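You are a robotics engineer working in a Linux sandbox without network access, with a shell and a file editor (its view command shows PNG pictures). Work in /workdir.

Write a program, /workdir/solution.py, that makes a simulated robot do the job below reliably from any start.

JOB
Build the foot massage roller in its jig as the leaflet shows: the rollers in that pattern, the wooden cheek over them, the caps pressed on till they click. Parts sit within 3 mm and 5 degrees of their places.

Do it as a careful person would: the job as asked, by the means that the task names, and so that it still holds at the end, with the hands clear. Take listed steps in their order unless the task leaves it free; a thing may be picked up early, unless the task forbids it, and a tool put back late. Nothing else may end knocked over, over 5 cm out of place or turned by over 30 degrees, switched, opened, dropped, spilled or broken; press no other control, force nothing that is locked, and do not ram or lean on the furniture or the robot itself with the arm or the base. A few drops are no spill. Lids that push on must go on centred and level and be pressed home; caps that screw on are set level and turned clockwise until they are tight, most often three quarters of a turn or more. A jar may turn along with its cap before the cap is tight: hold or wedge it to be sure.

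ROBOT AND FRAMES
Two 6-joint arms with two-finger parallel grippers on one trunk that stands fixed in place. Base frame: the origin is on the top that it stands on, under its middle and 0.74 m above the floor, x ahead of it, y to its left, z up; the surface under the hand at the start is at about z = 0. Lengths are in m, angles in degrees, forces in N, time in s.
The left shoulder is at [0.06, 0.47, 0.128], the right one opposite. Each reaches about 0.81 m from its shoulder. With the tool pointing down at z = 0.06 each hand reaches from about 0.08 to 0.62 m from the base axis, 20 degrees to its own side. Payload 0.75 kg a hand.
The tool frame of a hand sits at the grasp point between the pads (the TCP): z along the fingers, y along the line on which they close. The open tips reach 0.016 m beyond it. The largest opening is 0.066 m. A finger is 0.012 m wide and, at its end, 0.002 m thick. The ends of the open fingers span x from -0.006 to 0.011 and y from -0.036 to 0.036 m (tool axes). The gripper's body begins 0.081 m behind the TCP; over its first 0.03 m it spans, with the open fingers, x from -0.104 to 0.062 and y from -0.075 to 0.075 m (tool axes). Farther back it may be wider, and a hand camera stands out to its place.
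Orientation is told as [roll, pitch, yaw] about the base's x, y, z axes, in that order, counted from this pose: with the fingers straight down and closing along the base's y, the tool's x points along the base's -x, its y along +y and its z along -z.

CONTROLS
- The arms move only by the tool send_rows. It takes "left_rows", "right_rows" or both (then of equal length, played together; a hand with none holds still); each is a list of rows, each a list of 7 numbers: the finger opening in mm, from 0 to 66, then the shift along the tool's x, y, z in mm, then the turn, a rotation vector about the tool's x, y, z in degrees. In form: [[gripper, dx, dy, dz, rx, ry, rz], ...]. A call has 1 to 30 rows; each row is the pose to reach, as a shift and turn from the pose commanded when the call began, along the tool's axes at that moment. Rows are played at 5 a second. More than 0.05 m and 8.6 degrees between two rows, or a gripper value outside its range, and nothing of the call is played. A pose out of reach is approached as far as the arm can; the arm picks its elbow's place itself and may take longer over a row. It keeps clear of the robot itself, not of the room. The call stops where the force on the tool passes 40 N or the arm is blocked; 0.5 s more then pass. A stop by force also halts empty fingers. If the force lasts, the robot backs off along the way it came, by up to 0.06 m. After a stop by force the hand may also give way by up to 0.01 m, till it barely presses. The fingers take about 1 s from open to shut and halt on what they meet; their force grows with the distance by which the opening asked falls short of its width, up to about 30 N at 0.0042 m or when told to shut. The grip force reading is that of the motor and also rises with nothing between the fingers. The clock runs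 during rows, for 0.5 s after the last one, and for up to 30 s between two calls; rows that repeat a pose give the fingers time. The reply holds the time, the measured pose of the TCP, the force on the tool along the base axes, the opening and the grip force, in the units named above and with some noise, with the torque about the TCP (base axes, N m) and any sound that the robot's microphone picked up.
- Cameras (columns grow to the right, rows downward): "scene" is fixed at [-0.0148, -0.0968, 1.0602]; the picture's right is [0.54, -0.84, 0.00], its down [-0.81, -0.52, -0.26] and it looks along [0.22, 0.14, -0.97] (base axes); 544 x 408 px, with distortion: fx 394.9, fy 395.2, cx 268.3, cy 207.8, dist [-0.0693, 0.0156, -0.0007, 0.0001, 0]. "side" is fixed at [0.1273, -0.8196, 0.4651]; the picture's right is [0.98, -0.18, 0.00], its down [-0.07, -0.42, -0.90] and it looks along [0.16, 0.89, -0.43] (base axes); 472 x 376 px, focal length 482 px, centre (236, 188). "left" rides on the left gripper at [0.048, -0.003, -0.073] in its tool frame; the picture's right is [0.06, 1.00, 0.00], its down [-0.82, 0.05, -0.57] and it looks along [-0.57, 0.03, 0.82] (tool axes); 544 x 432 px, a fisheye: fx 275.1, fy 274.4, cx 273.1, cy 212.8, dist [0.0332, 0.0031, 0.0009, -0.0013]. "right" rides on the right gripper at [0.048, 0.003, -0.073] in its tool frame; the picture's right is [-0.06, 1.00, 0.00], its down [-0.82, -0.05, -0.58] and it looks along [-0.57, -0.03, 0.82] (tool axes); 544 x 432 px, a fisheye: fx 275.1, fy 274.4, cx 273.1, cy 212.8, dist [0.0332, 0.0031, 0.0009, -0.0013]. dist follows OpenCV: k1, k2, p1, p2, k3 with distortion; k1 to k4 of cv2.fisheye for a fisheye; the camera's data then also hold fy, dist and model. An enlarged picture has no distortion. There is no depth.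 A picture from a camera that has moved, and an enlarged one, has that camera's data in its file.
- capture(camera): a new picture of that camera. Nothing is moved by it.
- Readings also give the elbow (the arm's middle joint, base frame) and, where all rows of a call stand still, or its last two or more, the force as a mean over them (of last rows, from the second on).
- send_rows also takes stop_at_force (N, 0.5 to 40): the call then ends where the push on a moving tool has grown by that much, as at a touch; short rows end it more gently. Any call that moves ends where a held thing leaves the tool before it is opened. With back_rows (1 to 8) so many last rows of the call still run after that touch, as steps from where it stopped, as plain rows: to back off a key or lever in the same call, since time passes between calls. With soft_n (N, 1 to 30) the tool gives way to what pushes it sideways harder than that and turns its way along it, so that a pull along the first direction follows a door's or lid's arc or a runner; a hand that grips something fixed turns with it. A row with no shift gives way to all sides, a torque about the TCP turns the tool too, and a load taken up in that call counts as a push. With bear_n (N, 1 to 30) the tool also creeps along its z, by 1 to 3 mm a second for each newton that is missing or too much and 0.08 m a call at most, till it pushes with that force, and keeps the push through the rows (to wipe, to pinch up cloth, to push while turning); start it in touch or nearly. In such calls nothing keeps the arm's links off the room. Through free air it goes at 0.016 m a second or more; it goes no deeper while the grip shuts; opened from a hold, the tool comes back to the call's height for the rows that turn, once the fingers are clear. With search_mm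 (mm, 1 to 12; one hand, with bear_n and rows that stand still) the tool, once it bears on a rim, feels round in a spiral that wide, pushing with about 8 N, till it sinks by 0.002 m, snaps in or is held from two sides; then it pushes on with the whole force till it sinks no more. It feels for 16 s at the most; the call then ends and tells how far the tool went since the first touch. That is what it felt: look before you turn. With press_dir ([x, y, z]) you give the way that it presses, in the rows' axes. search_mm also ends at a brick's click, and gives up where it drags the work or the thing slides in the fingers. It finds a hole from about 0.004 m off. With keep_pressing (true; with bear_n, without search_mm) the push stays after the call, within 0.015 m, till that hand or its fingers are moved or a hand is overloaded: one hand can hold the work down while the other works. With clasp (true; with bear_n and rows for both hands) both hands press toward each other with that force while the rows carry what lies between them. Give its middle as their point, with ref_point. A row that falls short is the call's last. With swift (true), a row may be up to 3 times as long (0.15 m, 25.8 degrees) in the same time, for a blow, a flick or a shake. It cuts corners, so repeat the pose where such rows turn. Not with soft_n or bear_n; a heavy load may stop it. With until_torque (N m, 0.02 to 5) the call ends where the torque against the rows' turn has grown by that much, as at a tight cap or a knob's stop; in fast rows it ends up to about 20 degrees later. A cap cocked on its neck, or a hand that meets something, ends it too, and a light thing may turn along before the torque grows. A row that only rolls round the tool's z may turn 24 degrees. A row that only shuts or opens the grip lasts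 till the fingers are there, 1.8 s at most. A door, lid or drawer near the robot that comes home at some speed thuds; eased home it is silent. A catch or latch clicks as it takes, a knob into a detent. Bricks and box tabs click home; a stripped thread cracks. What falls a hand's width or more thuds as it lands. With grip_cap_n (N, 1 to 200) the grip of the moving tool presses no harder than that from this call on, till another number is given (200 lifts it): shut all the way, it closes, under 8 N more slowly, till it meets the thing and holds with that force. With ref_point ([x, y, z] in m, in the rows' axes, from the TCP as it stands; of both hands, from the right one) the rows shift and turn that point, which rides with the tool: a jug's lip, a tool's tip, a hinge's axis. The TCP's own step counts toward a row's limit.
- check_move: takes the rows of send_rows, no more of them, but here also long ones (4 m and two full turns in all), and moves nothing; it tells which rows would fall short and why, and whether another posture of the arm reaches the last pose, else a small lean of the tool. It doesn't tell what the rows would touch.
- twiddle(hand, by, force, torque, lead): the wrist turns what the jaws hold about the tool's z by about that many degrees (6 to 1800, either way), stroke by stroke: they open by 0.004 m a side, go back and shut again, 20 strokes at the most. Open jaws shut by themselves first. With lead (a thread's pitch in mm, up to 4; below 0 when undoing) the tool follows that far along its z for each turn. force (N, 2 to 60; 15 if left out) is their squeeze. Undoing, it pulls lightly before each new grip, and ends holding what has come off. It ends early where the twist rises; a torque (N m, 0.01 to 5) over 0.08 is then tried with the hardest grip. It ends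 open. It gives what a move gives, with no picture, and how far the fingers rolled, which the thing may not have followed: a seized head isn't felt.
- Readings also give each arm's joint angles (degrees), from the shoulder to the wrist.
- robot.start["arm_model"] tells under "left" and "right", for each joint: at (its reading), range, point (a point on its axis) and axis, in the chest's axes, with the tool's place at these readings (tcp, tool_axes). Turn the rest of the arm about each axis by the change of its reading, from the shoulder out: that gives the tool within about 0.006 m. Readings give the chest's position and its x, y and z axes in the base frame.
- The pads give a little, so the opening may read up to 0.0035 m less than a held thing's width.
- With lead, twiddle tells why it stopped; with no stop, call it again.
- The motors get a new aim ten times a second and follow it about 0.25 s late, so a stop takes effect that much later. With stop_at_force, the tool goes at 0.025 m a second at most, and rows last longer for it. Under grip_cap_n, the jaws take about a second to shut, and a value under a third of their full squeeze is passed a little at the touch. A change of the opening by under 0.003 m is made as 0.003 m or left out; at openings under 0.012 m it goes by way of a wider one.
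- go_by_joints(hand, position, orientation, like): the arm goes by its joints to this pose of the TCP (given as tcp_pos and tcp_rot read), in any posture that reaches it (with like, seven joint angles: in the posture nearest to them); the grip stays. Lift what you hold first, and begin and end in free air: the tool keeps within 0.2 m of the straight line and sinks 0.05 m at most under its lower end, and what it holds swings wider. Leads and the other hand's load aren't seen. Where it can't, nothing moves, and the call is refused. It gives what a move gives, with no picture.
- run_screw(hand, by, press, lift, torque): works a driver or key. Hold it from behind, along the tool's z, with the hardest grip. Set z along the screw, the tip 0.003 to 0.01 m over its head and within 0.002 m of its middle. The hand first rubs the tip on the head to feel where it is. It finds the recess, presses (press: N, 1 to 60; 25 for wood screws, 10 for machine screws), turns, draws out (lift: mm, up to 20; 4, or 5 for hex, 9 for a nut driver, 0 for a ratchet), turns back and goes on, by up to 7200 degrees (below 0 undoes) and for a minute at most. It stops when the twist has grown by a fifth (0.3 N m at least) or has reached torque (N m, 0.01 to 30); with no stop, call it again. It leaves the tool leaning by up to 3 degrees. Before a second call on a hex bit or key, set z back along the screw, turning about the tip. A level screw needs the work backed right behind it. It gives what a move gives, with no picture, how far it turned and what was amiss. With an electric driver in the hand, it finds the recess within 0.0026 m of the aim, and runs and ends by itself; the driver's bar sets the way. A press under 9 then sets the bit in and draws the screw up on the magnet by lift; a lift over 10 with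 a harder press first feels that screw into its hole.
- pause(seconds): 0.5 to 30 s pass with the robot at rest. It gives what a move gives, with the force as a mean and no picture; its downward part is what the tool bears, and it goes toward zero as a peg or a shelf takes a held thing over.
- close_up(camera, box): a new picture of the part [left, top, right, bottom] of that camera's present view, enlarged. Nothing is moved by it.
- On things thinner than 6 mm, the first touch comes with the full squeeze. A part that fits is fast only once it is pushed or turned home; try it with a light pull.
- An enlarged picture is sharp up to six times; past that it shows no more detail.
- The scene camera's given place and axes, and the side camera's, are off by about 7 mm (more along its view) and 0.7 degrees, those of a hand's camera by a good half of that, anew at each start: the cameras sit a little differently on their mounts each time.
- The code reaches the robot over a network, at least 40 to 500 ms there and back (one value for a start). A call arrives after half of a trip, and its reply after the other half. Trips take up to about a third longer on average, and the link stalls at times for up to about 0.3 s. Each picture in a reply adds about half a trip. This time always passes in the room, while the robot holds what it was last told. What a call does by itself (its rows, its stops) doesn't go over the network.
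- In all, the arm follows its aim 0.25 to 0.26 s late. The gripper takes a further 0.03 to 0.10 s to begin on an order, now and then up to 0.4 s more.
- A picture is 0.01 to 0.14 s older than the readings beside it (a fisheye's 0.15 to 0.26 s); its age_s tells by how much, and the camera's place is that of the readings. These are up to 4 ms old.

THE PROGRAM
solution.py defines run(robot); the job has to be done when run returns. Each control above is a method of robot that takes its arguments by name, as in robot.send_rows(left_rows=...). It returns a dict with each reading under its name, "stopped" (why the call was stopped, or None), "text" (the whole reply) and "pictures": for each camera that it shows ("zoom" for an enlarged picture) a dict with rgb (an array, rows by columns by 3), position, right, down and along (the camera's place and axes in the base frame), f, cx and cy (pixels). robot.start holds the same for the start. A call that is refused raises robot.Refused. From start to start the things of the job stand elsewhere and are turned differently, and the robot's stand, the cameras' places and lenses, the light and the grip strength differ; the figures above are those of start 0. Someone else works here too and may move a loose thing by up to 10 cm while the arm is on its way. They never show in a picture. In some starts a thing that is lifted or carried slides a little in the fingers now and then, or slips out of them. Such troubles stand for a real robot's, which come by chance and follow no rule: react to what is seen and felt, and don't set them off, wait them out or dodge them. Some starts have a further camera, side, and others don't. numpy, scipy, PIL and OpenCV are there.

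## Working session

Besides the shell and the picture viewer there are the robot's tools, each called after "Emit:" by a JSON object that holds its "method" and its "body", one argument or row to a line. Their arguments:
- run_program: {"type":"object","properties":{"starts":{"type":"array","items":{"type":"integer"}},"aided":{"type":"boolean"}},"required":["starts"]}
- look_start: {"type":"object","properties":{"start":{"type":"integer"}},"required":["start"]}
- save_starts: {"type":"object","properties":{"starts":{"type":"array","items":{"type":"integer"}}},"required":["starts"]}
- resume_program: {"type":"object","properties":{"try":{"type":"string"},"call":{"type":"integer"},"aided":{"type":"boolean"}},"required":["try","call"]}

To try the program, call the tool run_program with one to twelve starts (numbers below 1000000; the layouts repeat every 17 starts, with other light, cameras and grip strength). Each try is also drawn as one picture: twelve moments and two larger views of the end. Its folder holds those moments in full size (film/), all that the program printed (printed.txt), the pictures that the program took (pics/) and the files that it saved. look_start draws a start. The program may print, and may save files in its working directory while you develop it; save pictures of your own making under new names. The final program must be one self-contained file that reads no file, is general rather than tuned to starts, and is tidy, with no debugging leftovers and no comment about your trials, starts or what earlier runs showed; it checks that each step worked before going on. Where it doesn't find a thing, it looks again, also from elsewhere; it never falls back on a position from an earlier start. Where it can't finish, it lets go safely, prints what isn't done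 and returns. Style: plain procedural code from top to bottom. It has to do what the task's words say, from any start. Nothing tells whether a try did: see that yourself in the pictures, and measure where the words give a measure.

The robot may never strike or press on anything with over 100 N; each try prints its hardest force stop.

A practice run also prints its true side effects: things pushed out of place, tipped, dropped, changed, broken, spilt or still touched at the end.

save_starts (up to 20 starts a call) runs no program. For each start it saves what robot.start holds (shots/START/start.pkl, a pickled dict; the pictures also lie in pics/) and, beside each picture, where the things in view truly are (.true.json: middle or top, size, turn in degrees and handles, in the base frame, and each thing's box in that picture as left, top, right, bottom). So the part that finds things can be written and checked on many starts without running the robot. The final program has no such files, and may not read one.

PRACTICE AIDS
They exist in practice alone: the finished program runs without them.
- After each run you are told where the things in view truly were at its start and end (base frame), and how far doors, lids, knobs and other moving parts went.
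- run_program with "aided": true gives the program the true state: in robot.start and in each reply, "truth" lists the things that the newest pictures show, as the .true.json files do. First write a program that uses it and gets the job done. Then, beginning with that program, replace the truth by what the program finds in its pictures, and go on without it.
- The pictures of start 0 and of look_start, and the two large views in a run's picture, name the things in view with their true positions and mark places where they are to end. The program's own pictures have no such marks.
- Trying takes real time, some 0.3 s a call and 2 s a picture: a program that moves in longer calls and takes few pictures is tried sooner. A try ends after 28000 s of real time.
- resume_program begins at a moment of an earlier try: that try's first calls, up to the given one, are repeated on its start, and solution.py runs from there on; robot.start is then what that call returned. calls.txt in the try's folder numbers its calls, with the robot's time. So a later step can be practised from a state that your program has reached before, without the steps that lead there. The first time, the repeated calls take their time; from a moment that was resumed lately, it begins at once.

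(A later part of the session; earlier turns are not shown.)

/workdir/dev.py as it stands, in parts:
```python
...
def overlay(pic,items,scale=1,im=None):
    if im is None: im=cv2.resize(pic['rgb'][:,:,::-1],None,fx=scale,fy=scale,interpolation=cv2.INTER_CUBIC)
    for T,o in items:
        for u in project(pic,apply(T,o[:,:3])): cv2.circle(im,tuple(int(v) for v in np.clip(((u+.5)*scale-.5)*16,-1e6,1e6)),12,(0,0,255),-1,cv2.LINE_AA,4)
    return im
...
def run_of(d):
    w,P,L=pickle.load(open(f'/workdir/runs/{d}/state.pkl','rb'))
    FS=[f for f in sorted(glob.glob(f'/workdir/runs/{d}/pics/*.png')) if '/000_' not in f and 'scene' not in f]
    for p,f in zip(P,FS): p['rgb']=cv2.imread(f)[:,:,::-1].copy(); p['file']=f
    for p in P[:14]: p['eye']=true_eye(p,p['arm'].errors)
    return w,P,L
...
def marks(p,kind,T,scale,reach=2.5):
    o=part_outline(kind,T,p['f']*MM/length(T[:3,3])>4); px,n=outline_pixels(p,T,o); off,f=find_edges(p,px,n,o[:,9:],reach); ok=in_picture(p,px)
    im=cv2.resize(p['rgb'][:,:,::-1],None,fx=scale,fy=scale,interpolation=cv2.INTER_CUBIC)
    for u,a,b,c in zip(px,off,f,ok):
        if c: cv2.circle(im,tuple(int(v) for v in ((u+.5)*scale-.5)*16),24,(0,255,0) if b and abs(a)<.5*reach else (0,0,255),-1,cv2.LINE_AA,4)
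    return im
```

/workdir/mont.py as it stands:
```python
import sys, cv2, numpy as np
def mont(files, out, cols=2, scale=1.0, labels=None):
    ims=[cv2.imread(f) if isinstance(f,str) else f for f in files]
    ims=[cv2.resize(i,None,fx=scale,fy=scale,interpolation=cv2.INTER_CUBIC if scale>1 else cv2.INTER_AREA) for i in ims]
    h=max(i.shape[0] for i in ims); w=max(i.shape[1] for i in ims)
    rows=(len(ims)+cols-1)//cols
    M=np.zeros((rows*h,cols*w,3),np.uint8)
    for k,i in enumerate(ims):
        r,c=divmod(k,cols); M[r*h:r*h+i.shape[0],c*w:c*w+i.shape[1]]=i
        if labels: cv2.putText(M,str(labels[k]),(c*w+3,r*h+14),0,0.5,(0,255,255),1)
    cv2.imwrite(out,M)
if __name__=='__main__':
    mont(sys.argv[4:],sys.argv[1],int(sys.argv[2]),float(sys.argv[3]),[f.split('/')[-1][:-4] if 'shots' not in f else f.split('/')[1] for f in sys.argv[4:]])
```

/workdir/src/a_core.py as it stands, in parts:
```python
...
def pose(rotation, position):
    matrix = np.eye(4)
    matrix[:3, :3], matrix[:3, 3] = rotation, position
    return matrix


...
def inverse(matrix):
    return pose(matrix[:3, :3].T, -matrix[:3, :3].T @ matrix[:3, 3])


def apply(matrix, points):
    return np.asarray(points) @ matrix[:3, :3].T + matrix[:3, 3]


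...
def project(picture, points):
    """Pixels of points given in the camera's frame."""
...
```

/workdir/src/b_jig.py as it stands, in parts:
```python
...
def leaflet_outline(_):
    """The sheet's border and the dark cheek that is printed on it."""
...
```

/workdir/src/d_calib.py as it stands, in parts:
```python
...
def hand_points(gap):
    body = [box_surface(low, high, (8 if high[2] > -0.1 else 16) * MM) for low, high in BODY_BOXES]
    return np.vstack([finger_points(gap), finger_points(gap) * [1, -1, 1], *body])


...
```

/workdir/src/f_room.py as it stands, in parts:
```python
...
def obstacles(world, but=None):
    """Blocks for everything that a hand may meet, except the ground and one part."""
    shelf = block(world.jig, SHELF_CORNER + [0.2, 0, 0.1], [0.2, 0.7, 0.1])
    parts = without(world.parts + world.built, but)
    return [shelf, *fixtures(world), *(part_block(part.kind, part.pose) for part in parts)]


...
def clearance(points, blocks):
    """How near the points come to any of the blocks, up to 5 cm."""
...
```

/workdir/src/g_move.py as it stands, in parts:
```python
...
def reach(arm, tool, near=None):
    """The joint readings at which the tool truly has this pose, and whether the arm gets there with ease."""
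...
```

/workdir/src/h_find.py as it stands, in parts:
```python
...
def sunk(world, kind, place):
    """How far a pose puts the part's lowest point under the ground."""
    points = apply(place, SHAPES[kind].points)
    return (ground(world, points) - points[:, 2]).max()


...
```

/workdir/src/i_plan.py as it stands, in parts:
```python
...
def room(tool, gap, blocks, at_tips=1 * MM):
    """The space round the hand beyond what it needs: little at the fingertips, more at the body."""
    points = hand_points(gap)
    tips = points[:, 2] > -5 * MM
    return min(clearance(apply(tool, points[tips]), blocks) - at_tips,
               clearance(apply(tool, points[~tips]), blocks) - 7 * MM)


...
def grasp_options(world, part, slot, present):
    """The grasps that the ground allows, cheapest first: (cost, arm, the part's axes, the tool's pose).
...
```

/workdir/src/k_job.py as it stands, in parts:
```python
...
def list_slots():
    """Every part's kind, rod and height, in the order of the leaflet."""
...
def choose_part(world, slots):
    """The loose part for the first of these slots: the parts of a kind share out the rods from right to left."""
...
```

Emit:
{"method": "run_program", "body": {
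  "starts": [205,208,217,218,206,207,210,212,213,214,219,220]
}}

```text
start 205: the program ran to its end; ended at 828 s after 454 calls; force stops 0; side effects: none; picture: runs/015_start205/film.png
truly, at the start (base frame, m): ridged wooden roller middle [0.164, 0.213, 0.021], turned 165.0 degrees; orange barrel roller middle [0.244, -0.412, 0.021], turned -99.0 degrees; ridged wooden roller middle [0.128, 0.298, 0.021], turned -167.0 degrees; teal fluted roller middle [0.228, 0.349, 0.021], turned 65.0 degrees; ridged wooden roller middle [0.349, -0.343, 0.021], turned -23.0 degrees; teal fluted roller middle [0.48, 0.205, 0.013], turned -141.0 degrees; teal fluted roller middle [0.136, -0.085, 0.021], turned 136.0 degrees; ridged wooden roller middle [0.166, -0.003, 0.021], turned 28.0 degrees; teal fluted roller middle [0.203, -0.273, 0.021], turned 131.0 degrees; ridged wooden roller middle [0.117, -0.173, 0.019], turned -61.0 degrees; orange barrel roller middle [0.206, 0.278, 0.021], turned -37.0 degrees; ridged wooden roller middle [0.358, -0.156, 0.021], turned -76.0 degrees; dark wooden cheek middle [0.288, 0.364, 0.015], turned 90.0 degrees; black end cap middle [0.14, -0.375, 0.016], turned 19.0 degrees; black end cap middle [0.18, -0.371, 0.016], turned 48.0 degrees; black end cap middle [0.392, -0.414, 0.016], turned 83.0 degrees
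truly, at the end (base frame, m): ridged wooden roller middle [0.251, 0.035, 0.055], turned 170.0 degrees; orange barrel roller middle [0.25, -0.021, 0.055], turned -53.0 degrees; ridged wooden roller middle [0.25, 0.035, 0.133], turned -158.0 degrees; teal fluted roller middle [0.25, 0.035, 0.107], turned 13.0 degrees; ridged wooden roller middle [0.25, -0.075, 0.055], turned 24.0 degrees; teal fluted roller middle [0.25, 0.035, 0.081], turned -169.0 degrees; teal fluted roller middle [0.249, -0.075, 0.107], turned 110.0 degrees; ridged wooden roller middle [0.25, -0.02, 0.107], turned 5.0 degrees; teal fluted roller middle [0.25, -0.075, 0.081], turned 143.0 degrees; ridged wooden roller middle [0.25, -0.076, 0.133], turned 173.0 degrees; orange barrel roller middle [0.249, -0.02, 0.133], turned -66.0 degrees; ridged wooden roller middle [0.25, -0.02, 0.081], turned -54.0 degrees; dark wooden cheek middle [0.25, -0.02, 0.153], turned 90.0 degrees; black end cap middle [0.25, -0.02, 0.169], turned -64.0 degrees; black end cap middle [0.25, 0.035, 0.169], turned -145.0 degrees; black end cap middle [0.25, -0.075, 0.169], turned 127.0 degrees
The foot massage roller is built.
sim 828 s, real 1954 s, cpu 143 s, calls 454, pics 96, mem 155

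start 208: the program ran to its end; ended at 926 s after 483 calls; force stops 0; side effects: none; picture: runs/015_start208/film.png
truly, at the start (base frame, m): ridged wooden roller middle [0.226, 0.264, 0.021], turned 129.0 degrees; orange barrel roller middle [0.144, -0.297, 0.021], turned 152.0 degrees; ridged wooden roller middle [0.132, 0.025, 0.021], turned 147.0 degrees; teal fluted roller middle [0.305, 0.479, 0.021], turned 20.0 degrees; ridged wooden roller middle [0.355, -0.28, 0.021], turned 88.0 degrees; teal fluted roller middle [0.162, 0.107, 0.021], turned 38.0 degrees; teal fluted roller middle [0.344, -0.004, 0.021], turned 10.0 degrees; ridged wooden roller middle [0.041, 0.184, 0.013], turned -92.0 degrees; teal fluted roller middle [0.363, -0.332, 0.021], turned 170.0 degrees; ridged wooden roller middle [0.336, -0.09, 0.021], turned -30.0 degrees; orange barrel roller middle [0.019, 0.335, 0.013], turned 62.0 degrees; ridged wooden roller middle [0.33, 0.157, 0.021], turned -93.0 degrees; dark wooden cheek middle [0.4, 0.379, 0.015], turned -159.0 degrees; black end cap middle [0.408, -0.217, 0.01], turned 105.0 degrees; black end cap middle [0.312, -0.262, 0.016], turned 13.0 degrees; black end cap middle [0.06, -0.194, 0.008], turned 47.0 degrees
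truly, at the end (base frame, m): ridged wooden roller middle [0.25, 0.135, 0.133], turned 119.0 degrees; orange barrel roller middle [0.251, 0.08, 0.055], turned -69.0 degrees; ridged wooden roller middle [0.25, 0.079, 0.081], turned 156.0 degrees; teal fluted roller middle [0.25, 0.135, 0.107], turned -51.0 degrees; ridged wooden roller middle [0.25, 0.025, 0.055], turned -148.0 degrees; teal fluted roller middle [0.25, 0.134, 0.081], turned 143.0 degrees; teal fluted roller middle [0.251, 0.024, 0.107], turned -37.0 degrees; ridged wooden roller middle [0.25, 0.134, 0.055], turned -49.0 degrees; teal fluted roller middle [0.251, 0.025, 0.081], turned -142.0 degrees; ridged wooden roller middle [0.25, 0.025, 0.133], turned -83.0 degrees; orange barrel roller middle [0.25, 0.08, 0.133], turned 90.0 degrees; ridged wooden roller middle [0.25, 0.079, 0.107], turned 38.0 degrees; dark wooden cheek middle [0.25, 0.08, 0.153], turned 90.0 degrees; black end cap middle [0.25, 0.135, 0.169], turned 27.0 degrees; black end cap middle [0.25, 0.025, 0.169], turned 33.0 degrees; black end cap middle [0.25, 0.08, 0.169], turned 88.0 degrees
The foot massage roller is built.
sim 926 s, real 2023 s, cpu 158 s, calls 483, pics 100, mem 155

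start 217: the program ran to its end; ended at 904 s after 487 calls; force stops 0; side effects: none; picture: runs/015_start217/film.png
truly, at the start (base frame, m): ridged wooden roller middle [0.392, 0.198, 0.021], turned 162.0 degrees; orange barrel roller middle [0.369, -0.223, 0.021], turned 81.0 degrees; ridged wooden roller middle [0.212, -0.063, 0.021], turned -176.0 degrees; teal fluted roller middle [0.339, 0.243, 0.021], turned -1.0 degrees; ridged wooden roller middle [0.283, -0.35, 0.021], turned -58.0 degrees; teal fluted roller middle [0.193, 0.034, 0.021], turned 178.0 degrees; teal fluted roller middle [0.197, -0.218, 0.021], turned 40.0 degrees; ridged wooden roller middle [0.432, 0.311, 0.021], turned 129.0 degrees; teal fluted roller middle [0.557, -0.306, 0.013], turned -163.0 degrees; ridged wooden roller middle [0.375, -0.007, 0.021], turned 93.0 degrees; orange barrel roller middle [0.208, 0.161, 0.021], turned 135.0 degrees; ridged wooden roller middle [0.505, -0.233, 0.013], turned 73.0 degrees; dark wooden cheek middle [0.032, 0.249, 0.007], turned -132.0 degrees; black end cap middle [0.253, -0.138, 0.016], turned -145.0 degrees; black end cap middle [0.345, -0.348, 0.016], turned -73.0 degrees; black end cap middle [0.162, -0.272, 0.01], turned 92.0 degrees
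truly, at the end (base frame, m): ridged wooden roller middle [0.3, 0.086, 0.055], turned -157.0 degrees; orange barrel roller middle [0.3, 0.031, 0.055], turned 93.0 degrees; ridged wooden roller middle [0.3, 0.031, 0.081], turned -81.0 degrees; teal fluted roller middle [0.3, 0.085, 0.107], turned -18.0 degrees; ridged wooden roller middle [0.301, -0.024, 0.055], turned -30.0 degrees; teal fluted roller middle [0.3, 0.086, 0.081], turned 176.0 degrees; teal fluted roller middle [0.301, -0.024, 0.107], turned 47.0 degrees; ridged wooden roller middle [0.299, 0.085, 0.133], turned 76.0 degrees; teal fluted roller middle [0.3, -0.024, 0.081], turned -111.0 degrees; ridged wooden roller middle [0.299, 0.03, 0.107], turned 18.0 degrees; orange barrel roller middle [0.299, 0.03, 0.133], turned 141.0 degrees; ridged wooden roller middle [0.3, -0.025, 0.133], turned 52.0 degrees; dark wooden cheek middle [0.3, 0.031, 0.153], turned -90.0 degrees; black end cap middle [0.3, 0.085, 0.169], turned 144.0 degrees; black end cap middle [0.3, -0.025, 0.169], turned -31.0 degrees; black end cap middle [0.3, 0.03, 0.169], turned 28.0 degrees
The foot massage roller is built.
sim 904 s, real 2001 s, cpu 160 s, calls 487, pics 108, mem 155

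start 218: the program ran to its end; ended at 766 s after 439 calls; force stops 0; side effects: none; picture: runs/015_start218/film.png
truly, at the start (base frame, m): ridged wooden roller middle [0.077, 0.277, 0.013], turned 28.0 degrees; orange barrel roller middle [0.279, -0.461, 0.021], turned 136.0 degrees; ridged wooden roller middle [0.222, 0.299, 0.021], turned 7.0 degrees; teal fluted roller middle [0.063, 0.123, 0.013], turned -166.0 degrees; ridged wooden roller middle [0.189, -0.088, 0.021], turned -95.0 degrees; teal fluted roller middle [0.144, 0.106, 0.013], turned 79.0 degrees; teal fluted roller middle [0.31, -0.375, 0.021], turned 26.0 degrees; ridged wooden roller middle [0.193, -0.022, 0.021], turned 113.0 degrees; teal fluted roller middle [0.291, -0.318, 0.021], turned 116.0 degrees; ridged wooden roller middle [0.166, -0.33, 0.018], turned -125.0 degrees; orange barrel roller middle [0.279, 0.213, 0.021], turned -132.0 degrees; ridged wooden roller middle [0.377, -0.321, 0.021], turned 27.0 degrees; dark wooden cheek middle [0.49, 0.19, 0.012], turned -9.0 degrees; black end cap middle [0.328, -0.437, 0.016], turned -18.0 degrees; black end cap middle [0.463, -0.363, 0.01], turned 92.0 degrees; black end cap middle [0.498, -0.432, 0.008], turned 43.0 degrees
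truly, at the end (base frame, m): ridged wooden roller middle [0.3, -0.015, 0.055], turned -164.0 degrees; orange barrel roller middle [0.299, -0.07, 0.055], turned -169.0 degrees; ridged wooden roller middle [0.299, -0.015, 0.133], turned -6.0 degrees; teal fluted roller middle [0.3, -0.016, 0.107], turned 127.0 degrees; ridged wooden roller middle [0.3, -0.07, 0.081], turned -97.0 degrees; teal fluted roller middle [0.299, -0.015, 0.081], turned 56.0 degrees; teal fluted roller middle [0.3, -0.126, 0.081], turned -7.0 degrees; ridged wooden roller middle [0.299, -0.07, 0.107], turned 126.0 degrees; teal fluted roller middle [0.301, -0.125, 0.107], turned 150.0 degrees; ridged wooden roller middle [0.299, -0.125, 0.055], turned 119.0 degrees; orange barrel roller middle [0.3, -0.07, 0.133], turned -22.0 degrees; ridged wooden roller middle [0.3, -0.125, 0.133], turned 36.0 degrees; dark wooden cheek middle [0.3, -0.07, 0.153], turned -90.0 degrees; black end cap middle [0.3, -0.125, 0.169], turned 30.0 degrees; black end cap middle [0.463, -0.363, 0.01], turned 92.0 degrees; black end cap middle [0.3, -0.07, 0.169], turned 80.0 degrees
Not done: no cap put on the left rod.
sim 766 s, real 1697 s, cpu 128 s, calls 439, pics 98, mem 156

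start 206: the program ran to its end; ended at 840 s after 444 calls; force stops 0; side effects: none; picture: runs/015_start206/film.png
truly, at the start (base frame, m): ridged wooden roller middle [0.26, 0.125, 0.021], turned -19.0 degrees; orange barrel roller middle [0.469, -0.404, 0.016], turned 109.0 degrees; ridged wooden roller middle [0.179, -0.205, 0.021], turned -92.0 degrees; teal fluted roller middle [0.5, 0.236, 0.013], turned 143.0 degrees; ridged wooden roller middle [0.115, -0.263, 0.013], turned -16.0 degrees; teal fluted roller middle [0.331, 0.14, 0.021], turned -12.0 degrees; teal fluted roller middle [0.324, -0.326, 0.021], turned 39.0 degrees; ridged wooden roller middle [0.39, 0.187, 0.021], turned 165.0 degrees; teal fluted roller middle [0.134, -0.114, 0.013], turned -15.0 degrees; ridged wooden roller middle [0.221, -0.128, 0.021], turned 166.0 degrees; orange barrel roller middle [0.043, 0.21, 0.013], turned -14.0 degrees; ridged wooden roller middle [0.375, -0.406, 0.021], turned -5.0 degrees; dark wooden cheek middle [0.258, 0.333, 0.015], turned -16.0 degrees; black end cap middle [0.291, -0.379, 0.016], turned 54.0 degrees; black end cap middle [0.408, -0.479, 0.016], turned 103.0 degrees; black end cap middle [0.252, -0.284, 0.016], turned -74.0 degrees
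truly, at the end (base frame, m): ridged wooden roller middle [0.3, -0.015, 0.055], turned -39.0 degrees; orange barrel roller middle [0.301, -0.069, 0.055], turned -173.0 degrees; ridged wooden roller middle [0.3, -0.069, 0.081], turned -99.0 degrees; teal fluted roller middle [0.301, -0.015, 0.107], turned 108.0 degrees; ridged wooden roller middle [0.301, -0.125, 0.133], turned -30.0 degrees; teal fluted roller middle [0.3, -0.015, 0.081], turned -32.0 degrees; teal fluted roller middle [0.3, -0.124, 0.081], turned 73.0 degrees; ridged wooden roller middle [0.3, -0.014, 0.133], turned 142.0 degrees; teal fluted roller middle [0.301, -0.124, 0.107], turned -37.0 degrees; ridged wooden roller middle [0.3, -0.069, 0.107], turned 126.0 degrees; orange barrel roller middle [0.3, -0.069, 0.133], turned 128.0 degrees; ridged wooden roller middle [0.3, -0.124, 0.055], turned 33.0 degrees; dark wooden cheek middle [0.3, -0.069, 0.153], turned 90.0 degrees; black end cap middle [0.3, -0.069, 0.169], turned 85.0 degrees; black end cap middle [0.3, -0.124, 0.169], turned 161.0 degrees; black end cap middle [0.3, -0.014, 0.169], turned -60.0 degrees
The foot massage roller is built.
sim 840 s, real 1868 s, cpu 132 s, calls 444, pics 93, mem 155

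start 207: the program ran to its end; ended at 916 s after 440 calls; force stops 0; side effects: none; picture: runs/015_start207/film.png
truly, at the start (base frame, m): ridged wooden roller middle [0.079, 0.287, 0.013], turned 131.0 degrees; orange barrel roller middle [0.153, -0.076, 0.013], turned 23.0 degrees; ridged wooden roller middle [0.306, 0.406, 0.021], turned 125.0 degrees; teal fluted roller middle [0.344, 0.216, 0.021], turned -64.0 degrees; ridged wooden roller middle [0.572, -0.257, 0.013], turned -108.0 degrees; teal fluted roller middle [0.086, 0.166, 0.013], turned 158.0 degrees; teal fluted roller middle [0.215, -0.183, 0.021], turned 107.0 degrees; ridged wooden roller middle [0.278, 0.342, 0.021], turned -142.0 degrees; teal fluted roller middle [0.195, 0.087, 0.021], turned -27.0 degrees; ridged wooden roller middle [0.395, -0.166, 0.021], turned 73.0 degrees; orange barrel roller middle [0.209, 0.409, 0.021], turned -143.0 degrees; ridged wooden roller middle [0.234, -0.376, 0.021], turned -86.0 degrees; dark wooden cheek middle [0.411, 0.366, 0.015], turned 84.0 degrees; black end cap middle [0.34, -0.122, 0.016], turned 16.0 degrees; black end cap middle [0.264, -0.128, 0.016], turned 158.0 degrees; black end cap middle [0.315, -0.333, 0.016], turned 142.0 degrees
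truly, at the end (base frame, m): ridged wooden roller middle [0.3, 0.03, 0.107], turned 25.0 degrees; orange barrel roller middle [0.3, 0.03, 0.055], turned 4.0 degrees; ridged wooden roller middle [0.3, 0.084, 0.133], turned 72.0 degrees; teal fluted roller middle [0.3, 0.085, 0.107], turned -84.0 degrees; ridged wooden roller middle [0.3, -0.025, 0.133], turned -54.0 degrees; teal fluted roller middle [0.301, 0.085, 0.081], turned 176.0 degrees; teal fluted roller middle [0.299, -0.025, 0.081], turned 98.0 degrees; ridged wooden roller middle [0.301, 0.085, 0.055], turned 124.0 degrees; teal fluted roller middle [0.3, -0.025, 0.107], turned -33.0 degrees; ridged wooden roller middle [0.3, 0.03, 0.081], turned 88.0 degrees; orange barrel roller middle [0.3, 0.03, 0.133], turned 170.0 degrees; ridged wooden roller middle [0.3, -0.025, 0.055], turned -98.0 degrees; dark wooden cheek middle [0.3, 0.029, 0.153], turned 90.0 degrees; black end cap middle [0.3, 0.085, 0.169], turned -22.0 degrees; black end cap middle [0.3, 0.03, 0.169], turned 116.0 degrees; black end cap middle [0.3, -0.025, 0.169], turned 168.0 degrees
The foot massage roller is built.
sim 916 s, real 1969 s, cpu 141 s, calls 440, pics 95, mem 155

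start 210: the program ran to its end; ended at 904 s after 476 calls; force stops 0; side effects: none; picture: runs/015_start210/film.png
truly, at the start (base frame, m): ridged wooden roller middle [0.358, 0.254, 0.021], turned 2.0 degrees; orange barrel roller middle [0.219, -0.127, 0.021], turned -102.0 degrees; ridged wooden roller middle [0.142, -0.103, 0.013], turned 24.0 degrees; teal fluted roller middle [0.562, 0.256, 0.013], turned -161.0 degrees; ridged wooden roller middle [0.199, -0.23, 0.021], turned 88.0 degrees; teal fluted roller middle [0.412, 0.14, 0.021], turned 134.0 degrees; teal fluted roller middle [0.285, -0.323, 0.021], turned 0.0 degrees; ridged wooden roller middle [0.181, 0.335, 0.021], turned -139.0 degrees; teal fluted roller middle [0.385, 0.056, 0.021], turned -125.0 degrees; ridged wooden roller middle [0.402, -0.038, 0.021], turned 119.0 degrees; orange barrel roller middle [0.196, 0.106, 0.021], turned -167.0 degrees; ridged wooden roller middle [0.023, -0.161, 0.013], turned 120.0 degrees; dark wooden cheek middle [0.373, 0.409, 0.015], turned 150.0 degrees; black end cap middle [0.395, -0.357, 0.016], turned -96.0 degrees; black end cap middle [0.505, -0.263, 0.008], turned -132.0 degrees; black end cap middle [0.196, -0.36, 0.016], turned -1.0 degrees
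truly, at the end (base frame, m): ridged wooden roller middle [0.3, 0.085, 0.055], turned -24.0 degrees; orange barrel roller middle [0.299, 0.031, 0.055], turned -83.0 degrees; ridged wooden roller middle [0.3, 0.031, 0.081], turned 52.0 degrees; teal fluted roller middle [0.3, 0.086, 0.107], turned 150.0 degrees; ridged wooden roller middle [0.3, -0.024, 0.055], turned 89.0 degrees; teal fluted roller middle [0.301, 0.085, 0.081], turned 129.0 degrees; teal fluted roller middle [0.3, -0.024, 0.081], turned 24.0 degrees; ridged wooden roller middle [0.3, 0.085, 0.133], turned -155.0 degrees; teal fluted roller middle [0.3, -0.024, 0.107], turned -55.0 degrees; ridged wooden roller middle [0.3, 0.031, 0.107], turned 97.0 degrees; orange barrel roller middle [0.3, 0.03, 0.133], turned -176.0 degrees; ridged wooden roller middle [0.3, -0.024, 0.133], turned 83.0 degrees; dark wooden cheek middle [0.3, 0.03, 0.153], turned 90.0 degrees; black end cap middle [0.3, 0.03, 0.169], turned -54.0 degrees; black end cap middle [0.3, 0.085, 0.169], turned 165.0 degrees; black end cap middle [0.3, -0.025, 0.169], turned 40.0 degrees
The foot massage roller is built.
sim 904 s, real 2069 s, cpu 161 s, calls 476, pics 99, mem 155

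start 212: the program ran to its end; ended at 862 s after 467 calls; force stops 0; side effects: none; picture: runs/015_start212/film.png
truly, at the start (base frame, m): ridged wooden roller middle [0.28, 0.378, 0.021], turned 6.0 degrees; orange barrel roller middle [0.205, 0.102, 0.021], turned -75.0 degrees; ridged wooden roller middle [0.322, 0.278, 0.021], turned 124.0 degrees; teal fluted roller middle [0.248, 0.433, 0.021], turned 64.0 degrees; ridged wooden roller middle [0.383, -0.033, 0.021], turned -117.0 degrees; teal fluted roller middle [0.09, 0.257, 0.013], turned -155.0 degrees; teal fluted roller middle [0.229, -0.138, 0.021], turned 79.0 degrees; ridged wooden roller middle [0.353, 0.416, 0.021], turned -147.0 degrees; teal fluted roller middle [0.39, -0.372, 0.021], turned -52.0 degrees; ridged wooden roller middle [0.293, -0.381, 0.021], turned -96.0 degrees; orange barrel roller middle [0.471, 0.331, 0.013], turned -53.0 degrees; ridged wooden roller middle [0.345, -0.269, 0.021], turned 179.0 degrees; dark wooden cheek middle [0.394, 0.289, 0.015], turned 93.0 degrees; black end cap middle [0.374, -0.205, 0.016], turned 58.0 degrees; black end cap middle [0.038, -0.113, 0.008], turned -103.0 degrees; black end cap middle [0.222, -0.381, 0.016], turned -92.0 degrees
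truly, at the end (base frame, m): ridged wooden roller middle [0.3, 0.085, 0.055], turned -23.0 degrees; orange barrel roller middle [0.301, 0.03, 0.055], turned -174.0 degrees; ridged wooden roller middle [0.301, 0.029, 0.107], turned 99.0 degrees; teal fluted roller middle [0.301, 0.084, 0.107], turned 16.0 degrees; ridged wooden roller middle [0.3, 0.029, 0.081], turned 170.0 degrees; teal fluted roller middle [0.3, 0.085, 0.081], turned -134.0 degrees; teal fluted roller middle [0.301, -0.025, 0.107], turned 82.0 degrees; ridged wooden roller middle [0.3, 0.085, 0.133], turned -173.0 degrees; teal fluted roller middle [0.301, -0.025, 0.081], turned -10.0 degrees; ridged wooden roller middle [0.301, -0.025, 0.055], turned -68.0 degrees; orange barrel roller middle [0.3, 0.03, 0.133], turned -102.0 degrees; ridged wooden roller middle [0.3, -0.025, 0.133], turned -169.0 degrees; dark wooden cheek middle [0.3, 0.029, 0.153], turned 90.0 degrees; black end cap middle [0.3, 0.03, 0.169], turned 67.0 degrees; black end cap middle [0.3, 0.085, 0.169], turned -77.0 degrees; black end cap middle [0.3, -0.025, 0.169], turned -167.0 degrees
The foot massage roller is built.
sim 862 s, real 1918 s, cpu 147 s, calls 467, pics 98, mem 155

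start 213: the program ran to its end; ended at 896 s after 463 calls; force stops 0; side effects: none; picture: runs/015_start213/film.png
truly, at the start (base frame, m): ridged wooden roller middle [0.203, 0.002, 0.021], turned 173.0 degrees; orange barrel roller middle [0.207, -0.307, 0.021], turned 82.0 degrees; ridged wooden roller middle [0.203, 0.257, 0.021], turned -11.0 degrees; teal fluted roller middle [0.249, 0.195, 0.021], turned -48.0 degrees; ridged wooden roller middle [0.343, -0.457, 0.021], turned 78.0 degrees; teal fluted roller middle [0.214, -0.083, 0.021], turned 167.0 degrees; teal fluted roller middle [0.064, -0.21, 0.013], turned 88.0 degrees; ridged wooden roller middle [0.412, -0.009, 0.021], turned -42.0 degrees; teal fluted roller middle [0.482, -0.337, 0.013], turned -30.0 degrees; ridged wooden roller middle [0.262, -0.264, 0.021], turned -81.0 degrees; orange barrel roller middle [0.323, 0.244, 0.021], turned -32.0 degrees; ridged wooden roller middle [0.198, -0.36, 0.021], turned 81.0 degrees; dark wooden cheek middle [0.456, 0.219, 0.014], turned -158.0 degrees; black end cap middle [0.223, -0.469, 0.016], turned 134.0 degrees; black end cap middle [0.206, -0.226, 0.016], turned -27.0 degrees; black end cap middle [0.425, -0.324, 0.016], turned -147.0 degrees
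truly, at the end (base frame, m): ridged wooden roller middle [0.3, -0.016, 0.055], turned 141.0 degrees; orange barrel roller middle [0.301, -0.07, 0.055], turned 80.0 degrees; ridged wooden roller middle [0.3, -0.015, 0.133], turned -15.0 degrees; teal fluted roller middle [0.3, -0.015, 0.107], turned -37.0 degrees; ridged wooden roller middle [0.301, -0.124, 0.055], turned 134.0 degrees; teal fluted roller middle [0.299, -0.015, 0.081], turned 139.0 degrees; teal fluted roller middle [0.301, -0.124, 0.107], turned 66.0 degrees; ridged wooden roller middle [0.3, -0.07, 0.107], turned -5.0 degrees; teal fluted roller middle [0.301, -0.125, 0.081], turned -84.0 degrees; ridged wooden roller middle [0.3, -0.07, 0.081], turned -55.0 degrees; orange barrel roller middle [0.3, -0.07, 0.133], turned 21.0 degrees; ridged wooden roller middle [0.301, -0.125, 0.133], turned 98.0 degrees; dark wooden cheek middle [0.3, -0.07, 0.153], turned 90.0 degrees; black end cap middle [0.3, -0.125, 0.169], turned 58.0 degrees; black end cap middle [0.3, -0.015, 0.169], turned -24.0 degrees; black end cap middle [0.3, -0.07, 0.169], turned -114.0 degrees
The foot massage roller is built.
sim 895 s, real 2039 s, cpu 131 s, calls 463, pics 95, mem 155

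start 214: the program ran to its end; ended at 892 s after 478 calls; force stops 0; side effects: none; picture: runs/015_start214/film.png
truly, at the start (base frame, m): ridged wooden roller middle [0.219, 0.149, 0.021], turned 75.0 degrees; orange barrel roller middle [0.177, -0.251, 0.021], turned 117.0 degrees; ridged wooden roller middle [0.21, 0.416, 0.021], turned 25.0 degrees; teal fluted roller middle [0.128, 0.306, 0.013], turned 152.0 degrees; ridged wooden roller middle [0.108, -0.072, 0.013], turned 9.0 degrees; teal fluted roller middle [0.244, 0.217, 0.021], turned -132.0 degrees; teal fluted roller middle [0.381, -0.091, 0.021], turned -156.0 degrees; ridged wooden roller middle [0.334, 0.188, 0.021], turned -102.0 degrees; teal fluted roller middle [0.205, -0.098, 0.021], turned -28.0 degrees; ridged wooden roller middle [0.489, -0.255, 0.013], turned 7.0 degrees; orange barrel roller middle [0.397, 0.243, 0.021], turned 42.0 degrees; ridged wooden roller middle [0.28, -0.329, 0.021], turned 171.0 degrees; dark wooden cheek middle [0.373, 0.415, 0.015], turned 38.0 degrees; black end cap middle [0.276, -0.379, 0.016], turned 158.0 degrees; black end cap middle [0.244, -0.281, 0.016], turned -75.0 degrees; black end cap middle [0.439, -0.366, 0.016], turned -82.0 degrees
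truly, at the end (base frame, m): ridged wooden roller middle [0.299, 0.029, 0.107], turned 24.0 degrees; orange barrel roller middle [0.299, 0.029, 0.055], turned 123.0 degrees; ridged wooden roller middle [0.299, 0.083, 0.133], turned -12.0 degrees; teal fluted roller middle [0.299, 0.084, 0.107], turned -174.0 degrees; ridged wooden roller middle [0.299, 0.029, 0.081], turned 97.0 degrees; teal fluted roller middle [0.299, 0.084, 0.081], turned -102.0 degrees; teal fluted roller middle [0.299, -0.026, 0.081], turned -92.0 degrees; ridged wooden roller middle [0.299, 0.084, 0.055], turned -86.0 degrees; teal fluted roller middle [0.299, -0.026, 0.107], turned -81.0 degrees; ridged wooden roller middle [0.299, -0.026, 0.133], turned -7.0 degrees; orange barrel roller middle [0.3, 0.029, 0.133], turned 24.0 degrees; ridged wooden roller middle [0.299, -0.025, 0.055], turned 149.0 degrees; dark wooden cheek middle [0.299, 0.029, 0.153], turned -90.0 degrees; black end cap middle [0.3, -0.026, 0.169], turned -174.0 degrees; black end cap middle [0.3, 0.084, 0.169], turned -179.0 degrees; black end cap middle [0.3, 0.029, 0.169], turned -40.0 degrees
The foot massage roller is built.
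sim 891 s, real 1949 s, cpu 145 s, calls 478, pics 104, mem 155

start 219: the program ran to its end; ended at 752 s after 431 calls; force stops 0; side effects: none; picture: runs/015_start219/film.png
truly, at the start (base frame, m): ridged wooden roller middle [0.116, 0.229, 0.013], turned -62.0 degrees; orange barrel roller middle [0.279, -0.211, 0.021], turned 136.0 degrees; ridged wooden roller middle [0.134, 0.292, 0.013], turned 14.0 degrees; teal fluted roller middle [0.412, 0.11, 0.021], turned 68.0 degrees; ridged wooden roller middle [0.42, -0.26, 0.021], turned -116.0 degrees; teal fluted roller middle [0.34, 0.182, 0.021], turned 169.0 degrees; teal fluted roller middle [0.213, -0.052, 0.021], turned -156.0 degrees; ridged wooden roller middle [0.227, 0.303, 0.021], turned -70.0 degrees; teal fluted roller middle [0.213, -0.214, 0.021], turned 63.0 degrees; ridged wooden roller middle [0.265, -0.365, 0.021], turned -157.0 degrees; orange barrel roller middle [0.242, 0.181, 0.021], turned -47.0 degrees; ridged wooden roller middle [0.434, -0.339, 0.021], turned -51.0 degrees; dark wooden cheek middle [0.407, 0.385, 0.015], turned -111.0 degrees; black end cap middle [0.186, 0.053, 0.016], turned 89.0 degrees; black end cap middle [0.379, -0.073, 0.016], turned 145.0 degrees; black end cap middle [0.084, -0.249, 0.008], turned -139.0 degrees
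truly, at the end (base frame, m): ridged wooden roller middle [0.3, 0.029, 0.107], turned -38.0 degrees; orange barrel roller middle [0.301, 0.029, 0.055], turned 178.0 degrees; ridged wooden roller middle [0.3, 0.084, 0.055], turned 34.0 degrees; teal fluted roller middle [0.301, 0.085, 0.081], turned 93.0 degrees; ridged wooden roller middle [0.3, 0.029, 0.081], turned -38.0 degrees; teal fluted roller middle [0.301, 0.084, 0.107], turned -169.0 degrees; teal fluted roller middle [0.3, -0.026, 0.107], turned 147.0 degrees; ridged wooden roller middle [0.3, 0.085, 0.133], turned -82.0 degrees; teal fluted roller middle [0.301, -0.025, 0.081], turned 68.0 degrees; ridged wooden roller middle [0.301, -0.026, 0.055], turned -130.0 degrees; orange barrel roller middle [0.3, 0.03, 0.133], turned -28.0 degrees; ridged wooden roller middle [0.301, -0.025, 0.133], turned -7.0 degrees; dark wooden cheek middle [0.3, 0.029, 0.153], turned 90.0 degrees; black end cap middle [0.3, 0.084, 0.169], turned 93.0 degrees; black end cap middle [0.3, 0.029, 0.169], turned 64.0 degrees; black end cap middle [0.3, -0.026, 0.169], turned -159.0 degrees
The foot massage roller is built.
sim 752 s, real 1766 s, cpu 138 s, calls 431, pics 93, mem 155

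start 220: the program ran to its end; ended at 909 s after 445 calls; force stops 0; side effects: none; picture: runs/015_start220/film.png
truly, at the start (base frame, m): ridged wooden roller middle [0.217, 0.123, 0.021], turned 70.0 degrees; orange barrel roller middle [0.18, -0.091, 0.021], turned -170.0 degrees; ridged wooden roller middle [0.247, 0.4, 0.021], turned 18.0 degrees; teal fluted roller middle [0.177, 0.182, 0.021], turned -143.0 degrees; ridged wooden roller middle [0.295, -0.334, 0.021], turned 0.0 degrees; teal fluted roller middle [0.33, 0.405, 0.021], turned 37.0 degrees; teal fluted roller middle [0.222, -0.364, 0.021], turned 175.0 degrees; ridged wooden roller middle [0.182, 0.404, 0.021], turned -167.0 degrees; teal fluted roller middle [0.227, -0.295, 0.021], turned -138.0 degrees; ridged wooden roller middle [0.204, -0.019, 0.021], turned -84.0 degrees; orange barrel roller middle [0.417, 0.281, 0.021], turned -148.0 degrees; ridged wooden roller middle [0.097, -0.111, 0.013], turned -22.0 degrees; dark wooden cheek middle [0.407, 0.078, 0.015], turned 87.0 degrees; black end cap middle [0.343, -0.344, 0.016], turned -153.0 degrees; black end cap middle [0.547, -0.276, 0.008], turned 31.0 degrees; black end cap middle [0.436, -0.217, 0.016], turned 180.0 degrees
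truly, at the end (base frame, m): ridged wooden roller middle [0.3, 0.03, 0.107], turned -22.0 degrees; orange barrel roller middle [0.301, 0.03, 0.055], turned -154.0 degrees; ridged wooden roller middle [0.301, 0.084, 0.055], turned -25.0 degrees; teal fluted roller middle [0.3, 0.085, 0.081], turned -128.0 degrees; ridged wooden roller middle [0.301, -0.025, 0.055], turned 62.0 degrees; teal fluted roller middle [0.3, 0.085, 0.107], turned 9.0 degrees; teal fluted roller middle [0.3, -0.025, 0.081], turned 156.0 degrees; ridged wooden roller middle [0.3, 0.085, 0.133], turned 111.0 degrees; teal fluted roller middle [0.3, -0.025, 0.107], turned -142.0 degrees; ridged wooden roller middle [0.3, 0.03, 0.081], turned -98.0 degrees; orange barrel roller middle [0.3, 0.029, 0.133], turned -174.0 degrees; ridged wooden roller middle [0.3, -0.025, 0.133], turned -53.0 degrees; dark wooden cheek middle [0.3, 0.029, 0.153], turned 90.0 degrees; black end cap middle [0.3, -0.025, 0.169], turned -160.0 degrees; black end cap middle [0.3, 0.03, 0.169], turned -8.0 degrees; black end cap middle [0.3, 0.085, 0.169], turned 151.0 degrees
The foot massage roller is built.
sim 909 s, real 1957 s, cpu 129 s, calls 445, pics 94, mem 155
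```

```bash
cd /workdir && cp -r src src_015; awk '/SLOT cap/{f=1} f' runs/015_start218/log.txt | grep -v " pic " | cut -c1-200 | tail -42
```

```text
 684.5 press 6 False [ 0.47 -0.    1.91] [ 0.9  2.1 10.8]
 685.7 SOUND snap
 685.7 press 13 True [0.51 0.14 1.12] [ 1.5  2.2 13.3]
 686.9 press 20 True [0.46 0.12 1.05] [ 2.2  3.4 18.9]
 688.0 let go [ 300.21 -124.03  183.82]
 693.9 in place 0.83 0.00 [-0.36 -0.11 -0.53]
 693.9 SLOT cap 1 168.80
 693.9 grasp right [ 501.71 -432.63    7.16] axis [0. 0. 1.] cost 1.56 held [-0.34  0.   -0.94] [  3.67  17.29 112.26   6.07  32.06 -20.07]
 703.5 near 0.95 [ 499.46 -429.55    9.5 ] [-0.  0.  1.]
 706.9 settled 0 [ 0.53 -0.43  0.3 ] 0.27
 708.1 gripped 18.50 32.70 [ 3.46  0.   13.26]
 709.6 fitting 0.01 drop 0.00 [60.06  8.63 88.64 -2.74 63.61  0.06]
 716.1 in hand 0.96 [-0.33  0.67 -1.95] [ 0.26 -0.42 -0.01] 18.50
 717.9 settled 0 [ 0.04  0.18 -0.77] 0.42
 720.6 in hand 0.96 [-0.07 -0.22  0.54] [ 0.07  0.36 -0.  ] 18.50
 720.6 entered [ 0.34  0.07 -8.62] [ 0.2 -0.5  6.3]
 722.1 press 6 False [ 0.01 -0.11  2.72] [0.8 0.9 8.6]
 723.3 SOUND snap
 723.3 press 13 True [ 0.18 -0.11  1.98] [0.5 2.2 9.9]
 724.5 press 20 True [ 0.43 -0.16  1.9 ] [ 3.3  5.2 17.9]
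 725.5 let go [300.04 -69.34 182.48]
 731.4 in place 0.77 0.00 [-0.72 -0.37 -0.44]
 731.4 SLOT cap 2 168.80
 731.4 no grasp
 737.3 SLOT cap 2 168.80
 737.3 no grasp
 740.3 SLOT cap 2 168.80
 740.3 no grasp
 743.2 SLOT cap 2 168.80
 743.2 no grasp
 746.0 SLOT cap 2 168.80
 746.0 no grasp
 749.0 SLOT cap 2 168.80
 749.0 no grasp
 751.8 SLOT cap 2 168.80
 751.8 no grasp
 754.6 SLOT cap 2 168.80
 754.6 no grasp
 757.5 SLOT cap 2 168.80
 757.5 no grasp
 760.4 SLOT cap 2 168.80
 760.4 no grasp
```

```bash
cd /workdir && for d in runs/015_*; do echo "== $d slots $(grep -c SLOT $d/log.txt) fittings $(grep -c fitting $d/log.txt) notsettled $(grep -c 'not settled' $d/log.txt)"; grep -E "STOP|no route|LOST|gave up|no grasp|pick failed|set down|SOUND" $d/log.txt | grep -v "snap" | cut -c1-170 | head -12; done
```

```text
== runs/015_start205 slots 17 fittings 16 notsettled 0
 516.6 gave up
== runs/015_start206 slots 16 fittings 16 notsettled 4
== runs/015_start207 slots 16 fittings 16 notsettled 1
== runs/015_start208 slots 17 fittings 16 notsettled 1
 807.3 set down [ 291.19 -109.67   30.94] [ 57.22  42.02  68.24   0.01 101.4   -1.66] [-0.29 -0.5   0.82]
== runs/015_start210 slots 18 fittings 20 notsettled 6
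 557.8 no route [ 97.5   -5.89 130.54  -1.5   45.79   8.38] [61.44 23.86 60.16  0.44 86.43  0.76]
 557.8 no route [ 97.5   -5.89 130.54  -1.5   45.79   8.38] [61.44 23.86 60.16  0.44 86.43  0.76]
 557.8 no route [ 97.5   -5.89 130.54  -1.5   45.79   8.38] [61.44 23.86 60.16  0.44 86.43  0.76]
 557.8 no route [ 97.5   -5.89 130.54  -1.5   45.79   8.38] [61.44 23.86 60.16  0.44 86.43  0.76]
 557.8 set down [410.05 -46.72  30.47] [ 49.34  38.37  71.43   2.62  60.84 -11.51] [ 0. -0.  1.]
 557.8 no route [ 97.5   -5.89 130.54  -1.5   45.79   8.38] [ 49.34  35.63  67.39   2.52  67.62 -11.26]
 557.8 set down [410.51 -47.19  30.47] [51.2  38.7  70.82 -3.42 61.68 22.78] [ 0. -0.  1.]
 753.3 gave up
== runs/015_start212 slots 19 fittings 20 notsettled 2
 758.6 no route [ 77.62   5.02  75.26 -23.78  69.67  39.69] [  78.96   13.15  111.17   28.7    67.35 -119.97]
 758.6 gave up
 770.0 no route [101.84 -12.01 103.46  -9.71  78.19  39.46] [ 78.58   3.49 124.82  36.6   48.58 -97.07]
 770.0 gave up
 791.8 no route [110.6    4.16 123.99 -40.84  49.32 101.68] [66.11 31.44 52.56  2.81 66.15 -8.47]
 791.8 no route [110.6    4.16 123.99 -40.84  49.32 101.68] [66.11 31.44 52.56  2.81 66.15 -8.47]
 791.8 no route [110.6    4.16 123.99 -40.84  49.32 101.68] [66.11 31.44 52.56  2.81 66.15 -8.47]
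 791.8 no route [110.6    4.16 123.99 -40.84  49.32 101.68] [66.11 31.44 52.56  2.81 66.15 -8.47]
 791.8 set down [209.75  26.58  30.72] [ 77.52  24.59 101.06 -19.52  26.03  31.28] [-0.  0.  1.]
 791.8 no route [110.6    4.16 123.99 -40.84  49.32 101.68] [ 77.52  20.19  98.29 -16.29  32.95  27.52]
 791.8 set down [410.72 -55.18  30.72] [ 43.33  32.48  87.22  29.18  43.19 -65.71] [-0.  0.  1.]
 791.8 no route [110.6    4.16 123.99 -40.84  49.32 101.68] [ 43.33  28.68  84.34  26.15  49.   -61.21]
== runs/015_start213 slots 16 fittings 17 notsettled 2
   0.0 no route [ 62.57  36.31  26.98   0.03 117.64  62.15] [ -0.03 -29.95 113.81   0.01  96.18  -0.05]
   0.0 no route [ 62.57  36.31  26.98   0.03 117.64  62.15] [ -0.03 -29.95 113.81   0.01  96.18  -0.05]
   0.0 no route [ 62.57  36.31  26.98   0.03 117.64  62.15] [ -0.03 -29.95 113.81   0.01  96.18  -0.05]
== runs/015_start214 slots 17 fittings 16 notsettled 0
 304.4 gave up
== runs/015_start217 slots 17 fittings 16 notsettled 1
 122.4 no route [ 49.98  35.87  29.62  -4.58 115.55  50.17] [  1.67 -29.37 113.38  -4.48  96.97   2.02]
 122.4 no route [ 49.98  35.87  29.62  -4.58 115.55  50.17] [  1.67 -29.37 113.38  -4.48  96.97   2.02]
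 122.4 no route [ 49.98  35.87  29.62  -4.58 115.55  50.17] [  1.67 -29.37 113.38  -4.48  96.97   2.02]
 129.9 no route [ 49.98  35.87  29.62  -4.58 115.55  50.17] [  1.67 -29.37 113.38  -4.48  96.97   2.02]
 129.9 no route [ 49.98  35.87  29.62  -4.58 115.55  50.17] [  1.67 -29.37 113.38  -4.48  96.97   2.02]
 129.9 no route [ 49.98  35.87  29.62  -4.58 115.55  50.17] [  1.67 -29.37 113.38  -4.48  96.97   2.02]
 242.2 gave up
== runs/015_start218 slots 25 fittings 15 notsettled 0
   0.0 no route [ 63.42  45.26  14.38   0.1  121.31  63.13] [  0.   -29.96 113.85  -0.    96.16  -0.05]
   0.0 no route [ 63.42  45.26  14.38   0.1  121.31  63.13] [  0.   -29.96 113.85  -0.    96.16  -0.05]
   0.0 no route [ 63.42  45.26  14.38   0.1  121.31  63.13] [  0.   -29.96 113.85  -0.    96.16  -0.05]
 731.4 no grasp
 737.3 no grasp
 740.3 no grasp
 743.2 no grasp
 746.0 no grasp
 749.0 no grasp
 751.8 no grasp
 754.6 no grasp
 757.5 no grasp
== runs/015_start219 slots 16 fittings 16 notsettled 3
== runs/015_start220 slots 16 fittings 16 notsettled 2
```

```bash
cd /workdir && cat > t50.py <<'EOF'
from dev import *
w,P,L=run_of('015_start218')
for p in w.parts: print(p.kind,p.pose[:3,3],p.pose[:3,2],p.merit,p.distance)
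print(len(w.failed_grasps))
w.failed_grasps=[]
S=list_slots()[-1]; part=choose_part(w,[S])
opts=grasp_options(w,part,S,None); print(len(opts), sunk(w,'cap',part.pose))
blocks=obstacles(w,part); gap=.036
for cost,arm,frame,tool in opts[:30]:
    j,ok=reach(arm,tool); ax=(inverse(tool)@pose(frame,part.pose[:3,3]))[:3,2]
    print('%.1f'%cost,arm.side,'lean %.0f'%np.degrees(np.arctan2(-ax[0],-ax[2])),np.degrees(j).round(),ok,'room %.0f'%(room(tool,gap,blocks)*1e3))
ims=[]
for p in P[-3:]:
    p['arm'].gap=p['gap']; T=inverse(p['eye'])@part.pose; u=project(p,T[:3,3]).astype(int)
    im=marks(p,'cap',T,8,1.8); ims.append(im[max(0,u[1]*8-200):u[1]*8+200,max(0,u[0]*8-200):u[0]*8+200])
cv2.imwrite('v/a.png',np.hstack(ims))
EOF
python3 t50.py
```

```text
cap [ 0.463 -0.361  0.01 ] [ 0.99  -0.089  0.108] 0.92 0.3068711931191972
10
12 0.0006012758666828905
2.4 right lean 40 [ 11.  53.  56.   8. 114.  17.] True room -7
2.7 right lean 45 [ 11.  49.  62.   7. 107.  16.] True room -7
6.7 right lean -45 [  11.   48.   64.    7.  106. -164.] True room -7
7.2 right lean 55 [12. 42. 73.  5. 94. 16.] True room -7
8.9 right lean -55 [  12.   40.   74.    5.   94. -164.] True room -7
113.3 right lean 65 [13. 34. 83.  2. 82. 17.] True room -7
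115.3 right lean 65 [19. 38. 77. -8. 89. 29.] True room -7
115.3 right lean 65 [ 7. 33. 87. 14. 79.  3.] True room -5
122.7 right lean -65 [  14.   33.   84.    2.   81. -163.] True room -7
124.8 right lean -65 [  19.   37.   79.   -8.   88. -150.] True room -7
124.8 right lean -65 [   7.   31.   88.   14.   78. -174.] False room -5
157.4 right lean 135 [  28.   13.  138. -126.   30.  149.] False room 8
```

View /workdir/v/a.png

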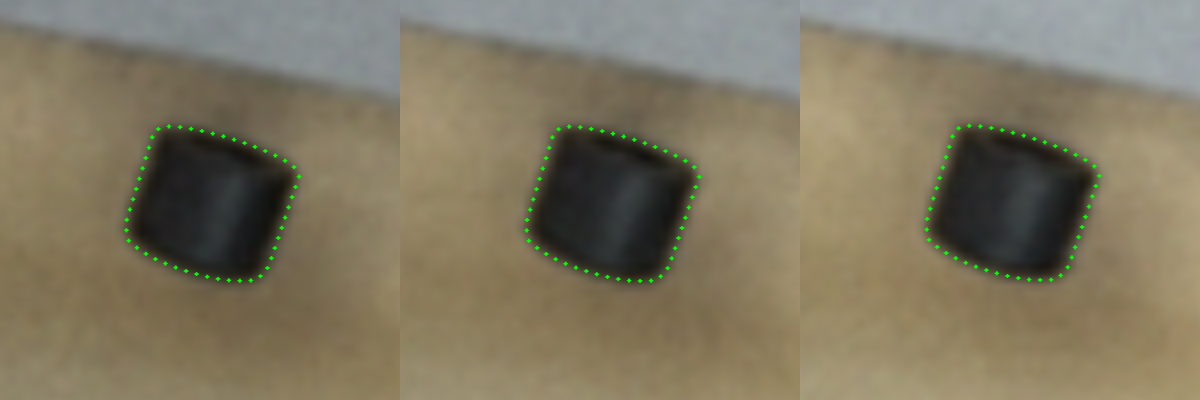

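```bash
cd /workdir && cat > t50.py <<'EOF'
from dev import *
w,P,L=run_of('015_start218')
w.failed_grasps=[]
S=list_slots()[-1]; part=choose_part(w,[S])
opts=grasp_options(w,part,S,None)
blocks=obstacles(w,part); gap=.036
print('jig',w.jig[:3,3],'leaf',w.leaflet[:3,3],w.leaflet[:3,1], apply(w.leaflet,[[0,-.21,0],[.3,-.21,0]]))
for cost,arm,frame,tool in opts[:30]:
    pts=apply(tool,hand_points(gap))
    d=[clearance(pts,[b]) for b in blocks]; i=np.argmin(d)
    k=np.argmin([clearance(q[None],[blocks[i]]) for q in pts])
    print('%.1f'%cost,i,'%.1f'%(d[i]*1e3),hand_points(gap)[k]*1e3,pts[k], tool[:3,2])
ims=[]
for p in P[-1:]+P[7:8]:
    T=inverse(p['eye'])@w.leaflet; ims.append(overlay(p,[(T,leaflet_outline(T))]))
cv2.imwrite('v/a.png',np.hstack(ims))
EOF
python3 t50.py; ls runs/015_start218/film
```

```text
jig [ 0.3   -0.068  0.   ] leaf [ 0.461 -0.095  0.006] [0.046 0.999 0.   ] [[ 0.451 -0.305  0.006]
 [ 0.601 -0.312  0.266]]
2.4 3 0.0 [ -25.      59.211 -115.   ] [ 0.575 -0.311  0.086] [-0.689  0.062 -0.722]
2.7 3 0.0 [ -25.      59.211 -115.   ] [ 0.568 -0.311  0.092] [-0.624  0.056 -0.779]
6.7 3 0.0 [ -25.  -75. -115.] [ 0.526 -0.291  0.127] [-0.624  0.056 -0.779]
7.2 3 0.0 [ -25.      59.211 -115.   ] [ 0.553 -0.31   0.108] [-0.48   0.043 -0.876]
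8.9 3 0.0 [  -9.857  -75.    -115.   ] [ 0.519 -0.291  0.127] [-0.48   0.043 -0.876]
113.3 3 0.0 [ -25.      59.211 -115.   ] [ 0.535 -0.308  0.12 ] [-0.321  0.029 -0.947]
115.3 3 0.0 [-24.   39.5 -79. ] [ 0.524 -0.308  0.079] [-0.345 -0.204 -0.916]
115.3 3 1.9 [-25.  75. -79.] [ 0.521 -0.313  0.108] [-0.303  0.263 -0.916]
122.7 3 0.0 [  5.286 -75.    -93.4  ] [ 0.505 -0.289  0.108] [-0.321  0.029 -0.947]
124.8 3 0.0 [ 24.  -39.5 -79. ] [ 0.518 -0.307  0.081] [-0.345 -0.204 -0.916]
124.8 3 2.0 [ 28. -75. -79.] [ 0.518 -0.313  0.109] [-0.303  0.263 -0.916]
157.4 3 14.6 [  4.507  36.933 -19.   ] [ 0.442 -0.322  0.03 ] [ 0.776 -0.07  -0.626]
00_0s.png
01_22s.png
02_46s.png
03_122s.png
04_152s.png
05_192s.png
06_239s.png
07_300s.png
08_379s.png
09_525s.png
10_653s.png
11_766s.png
```

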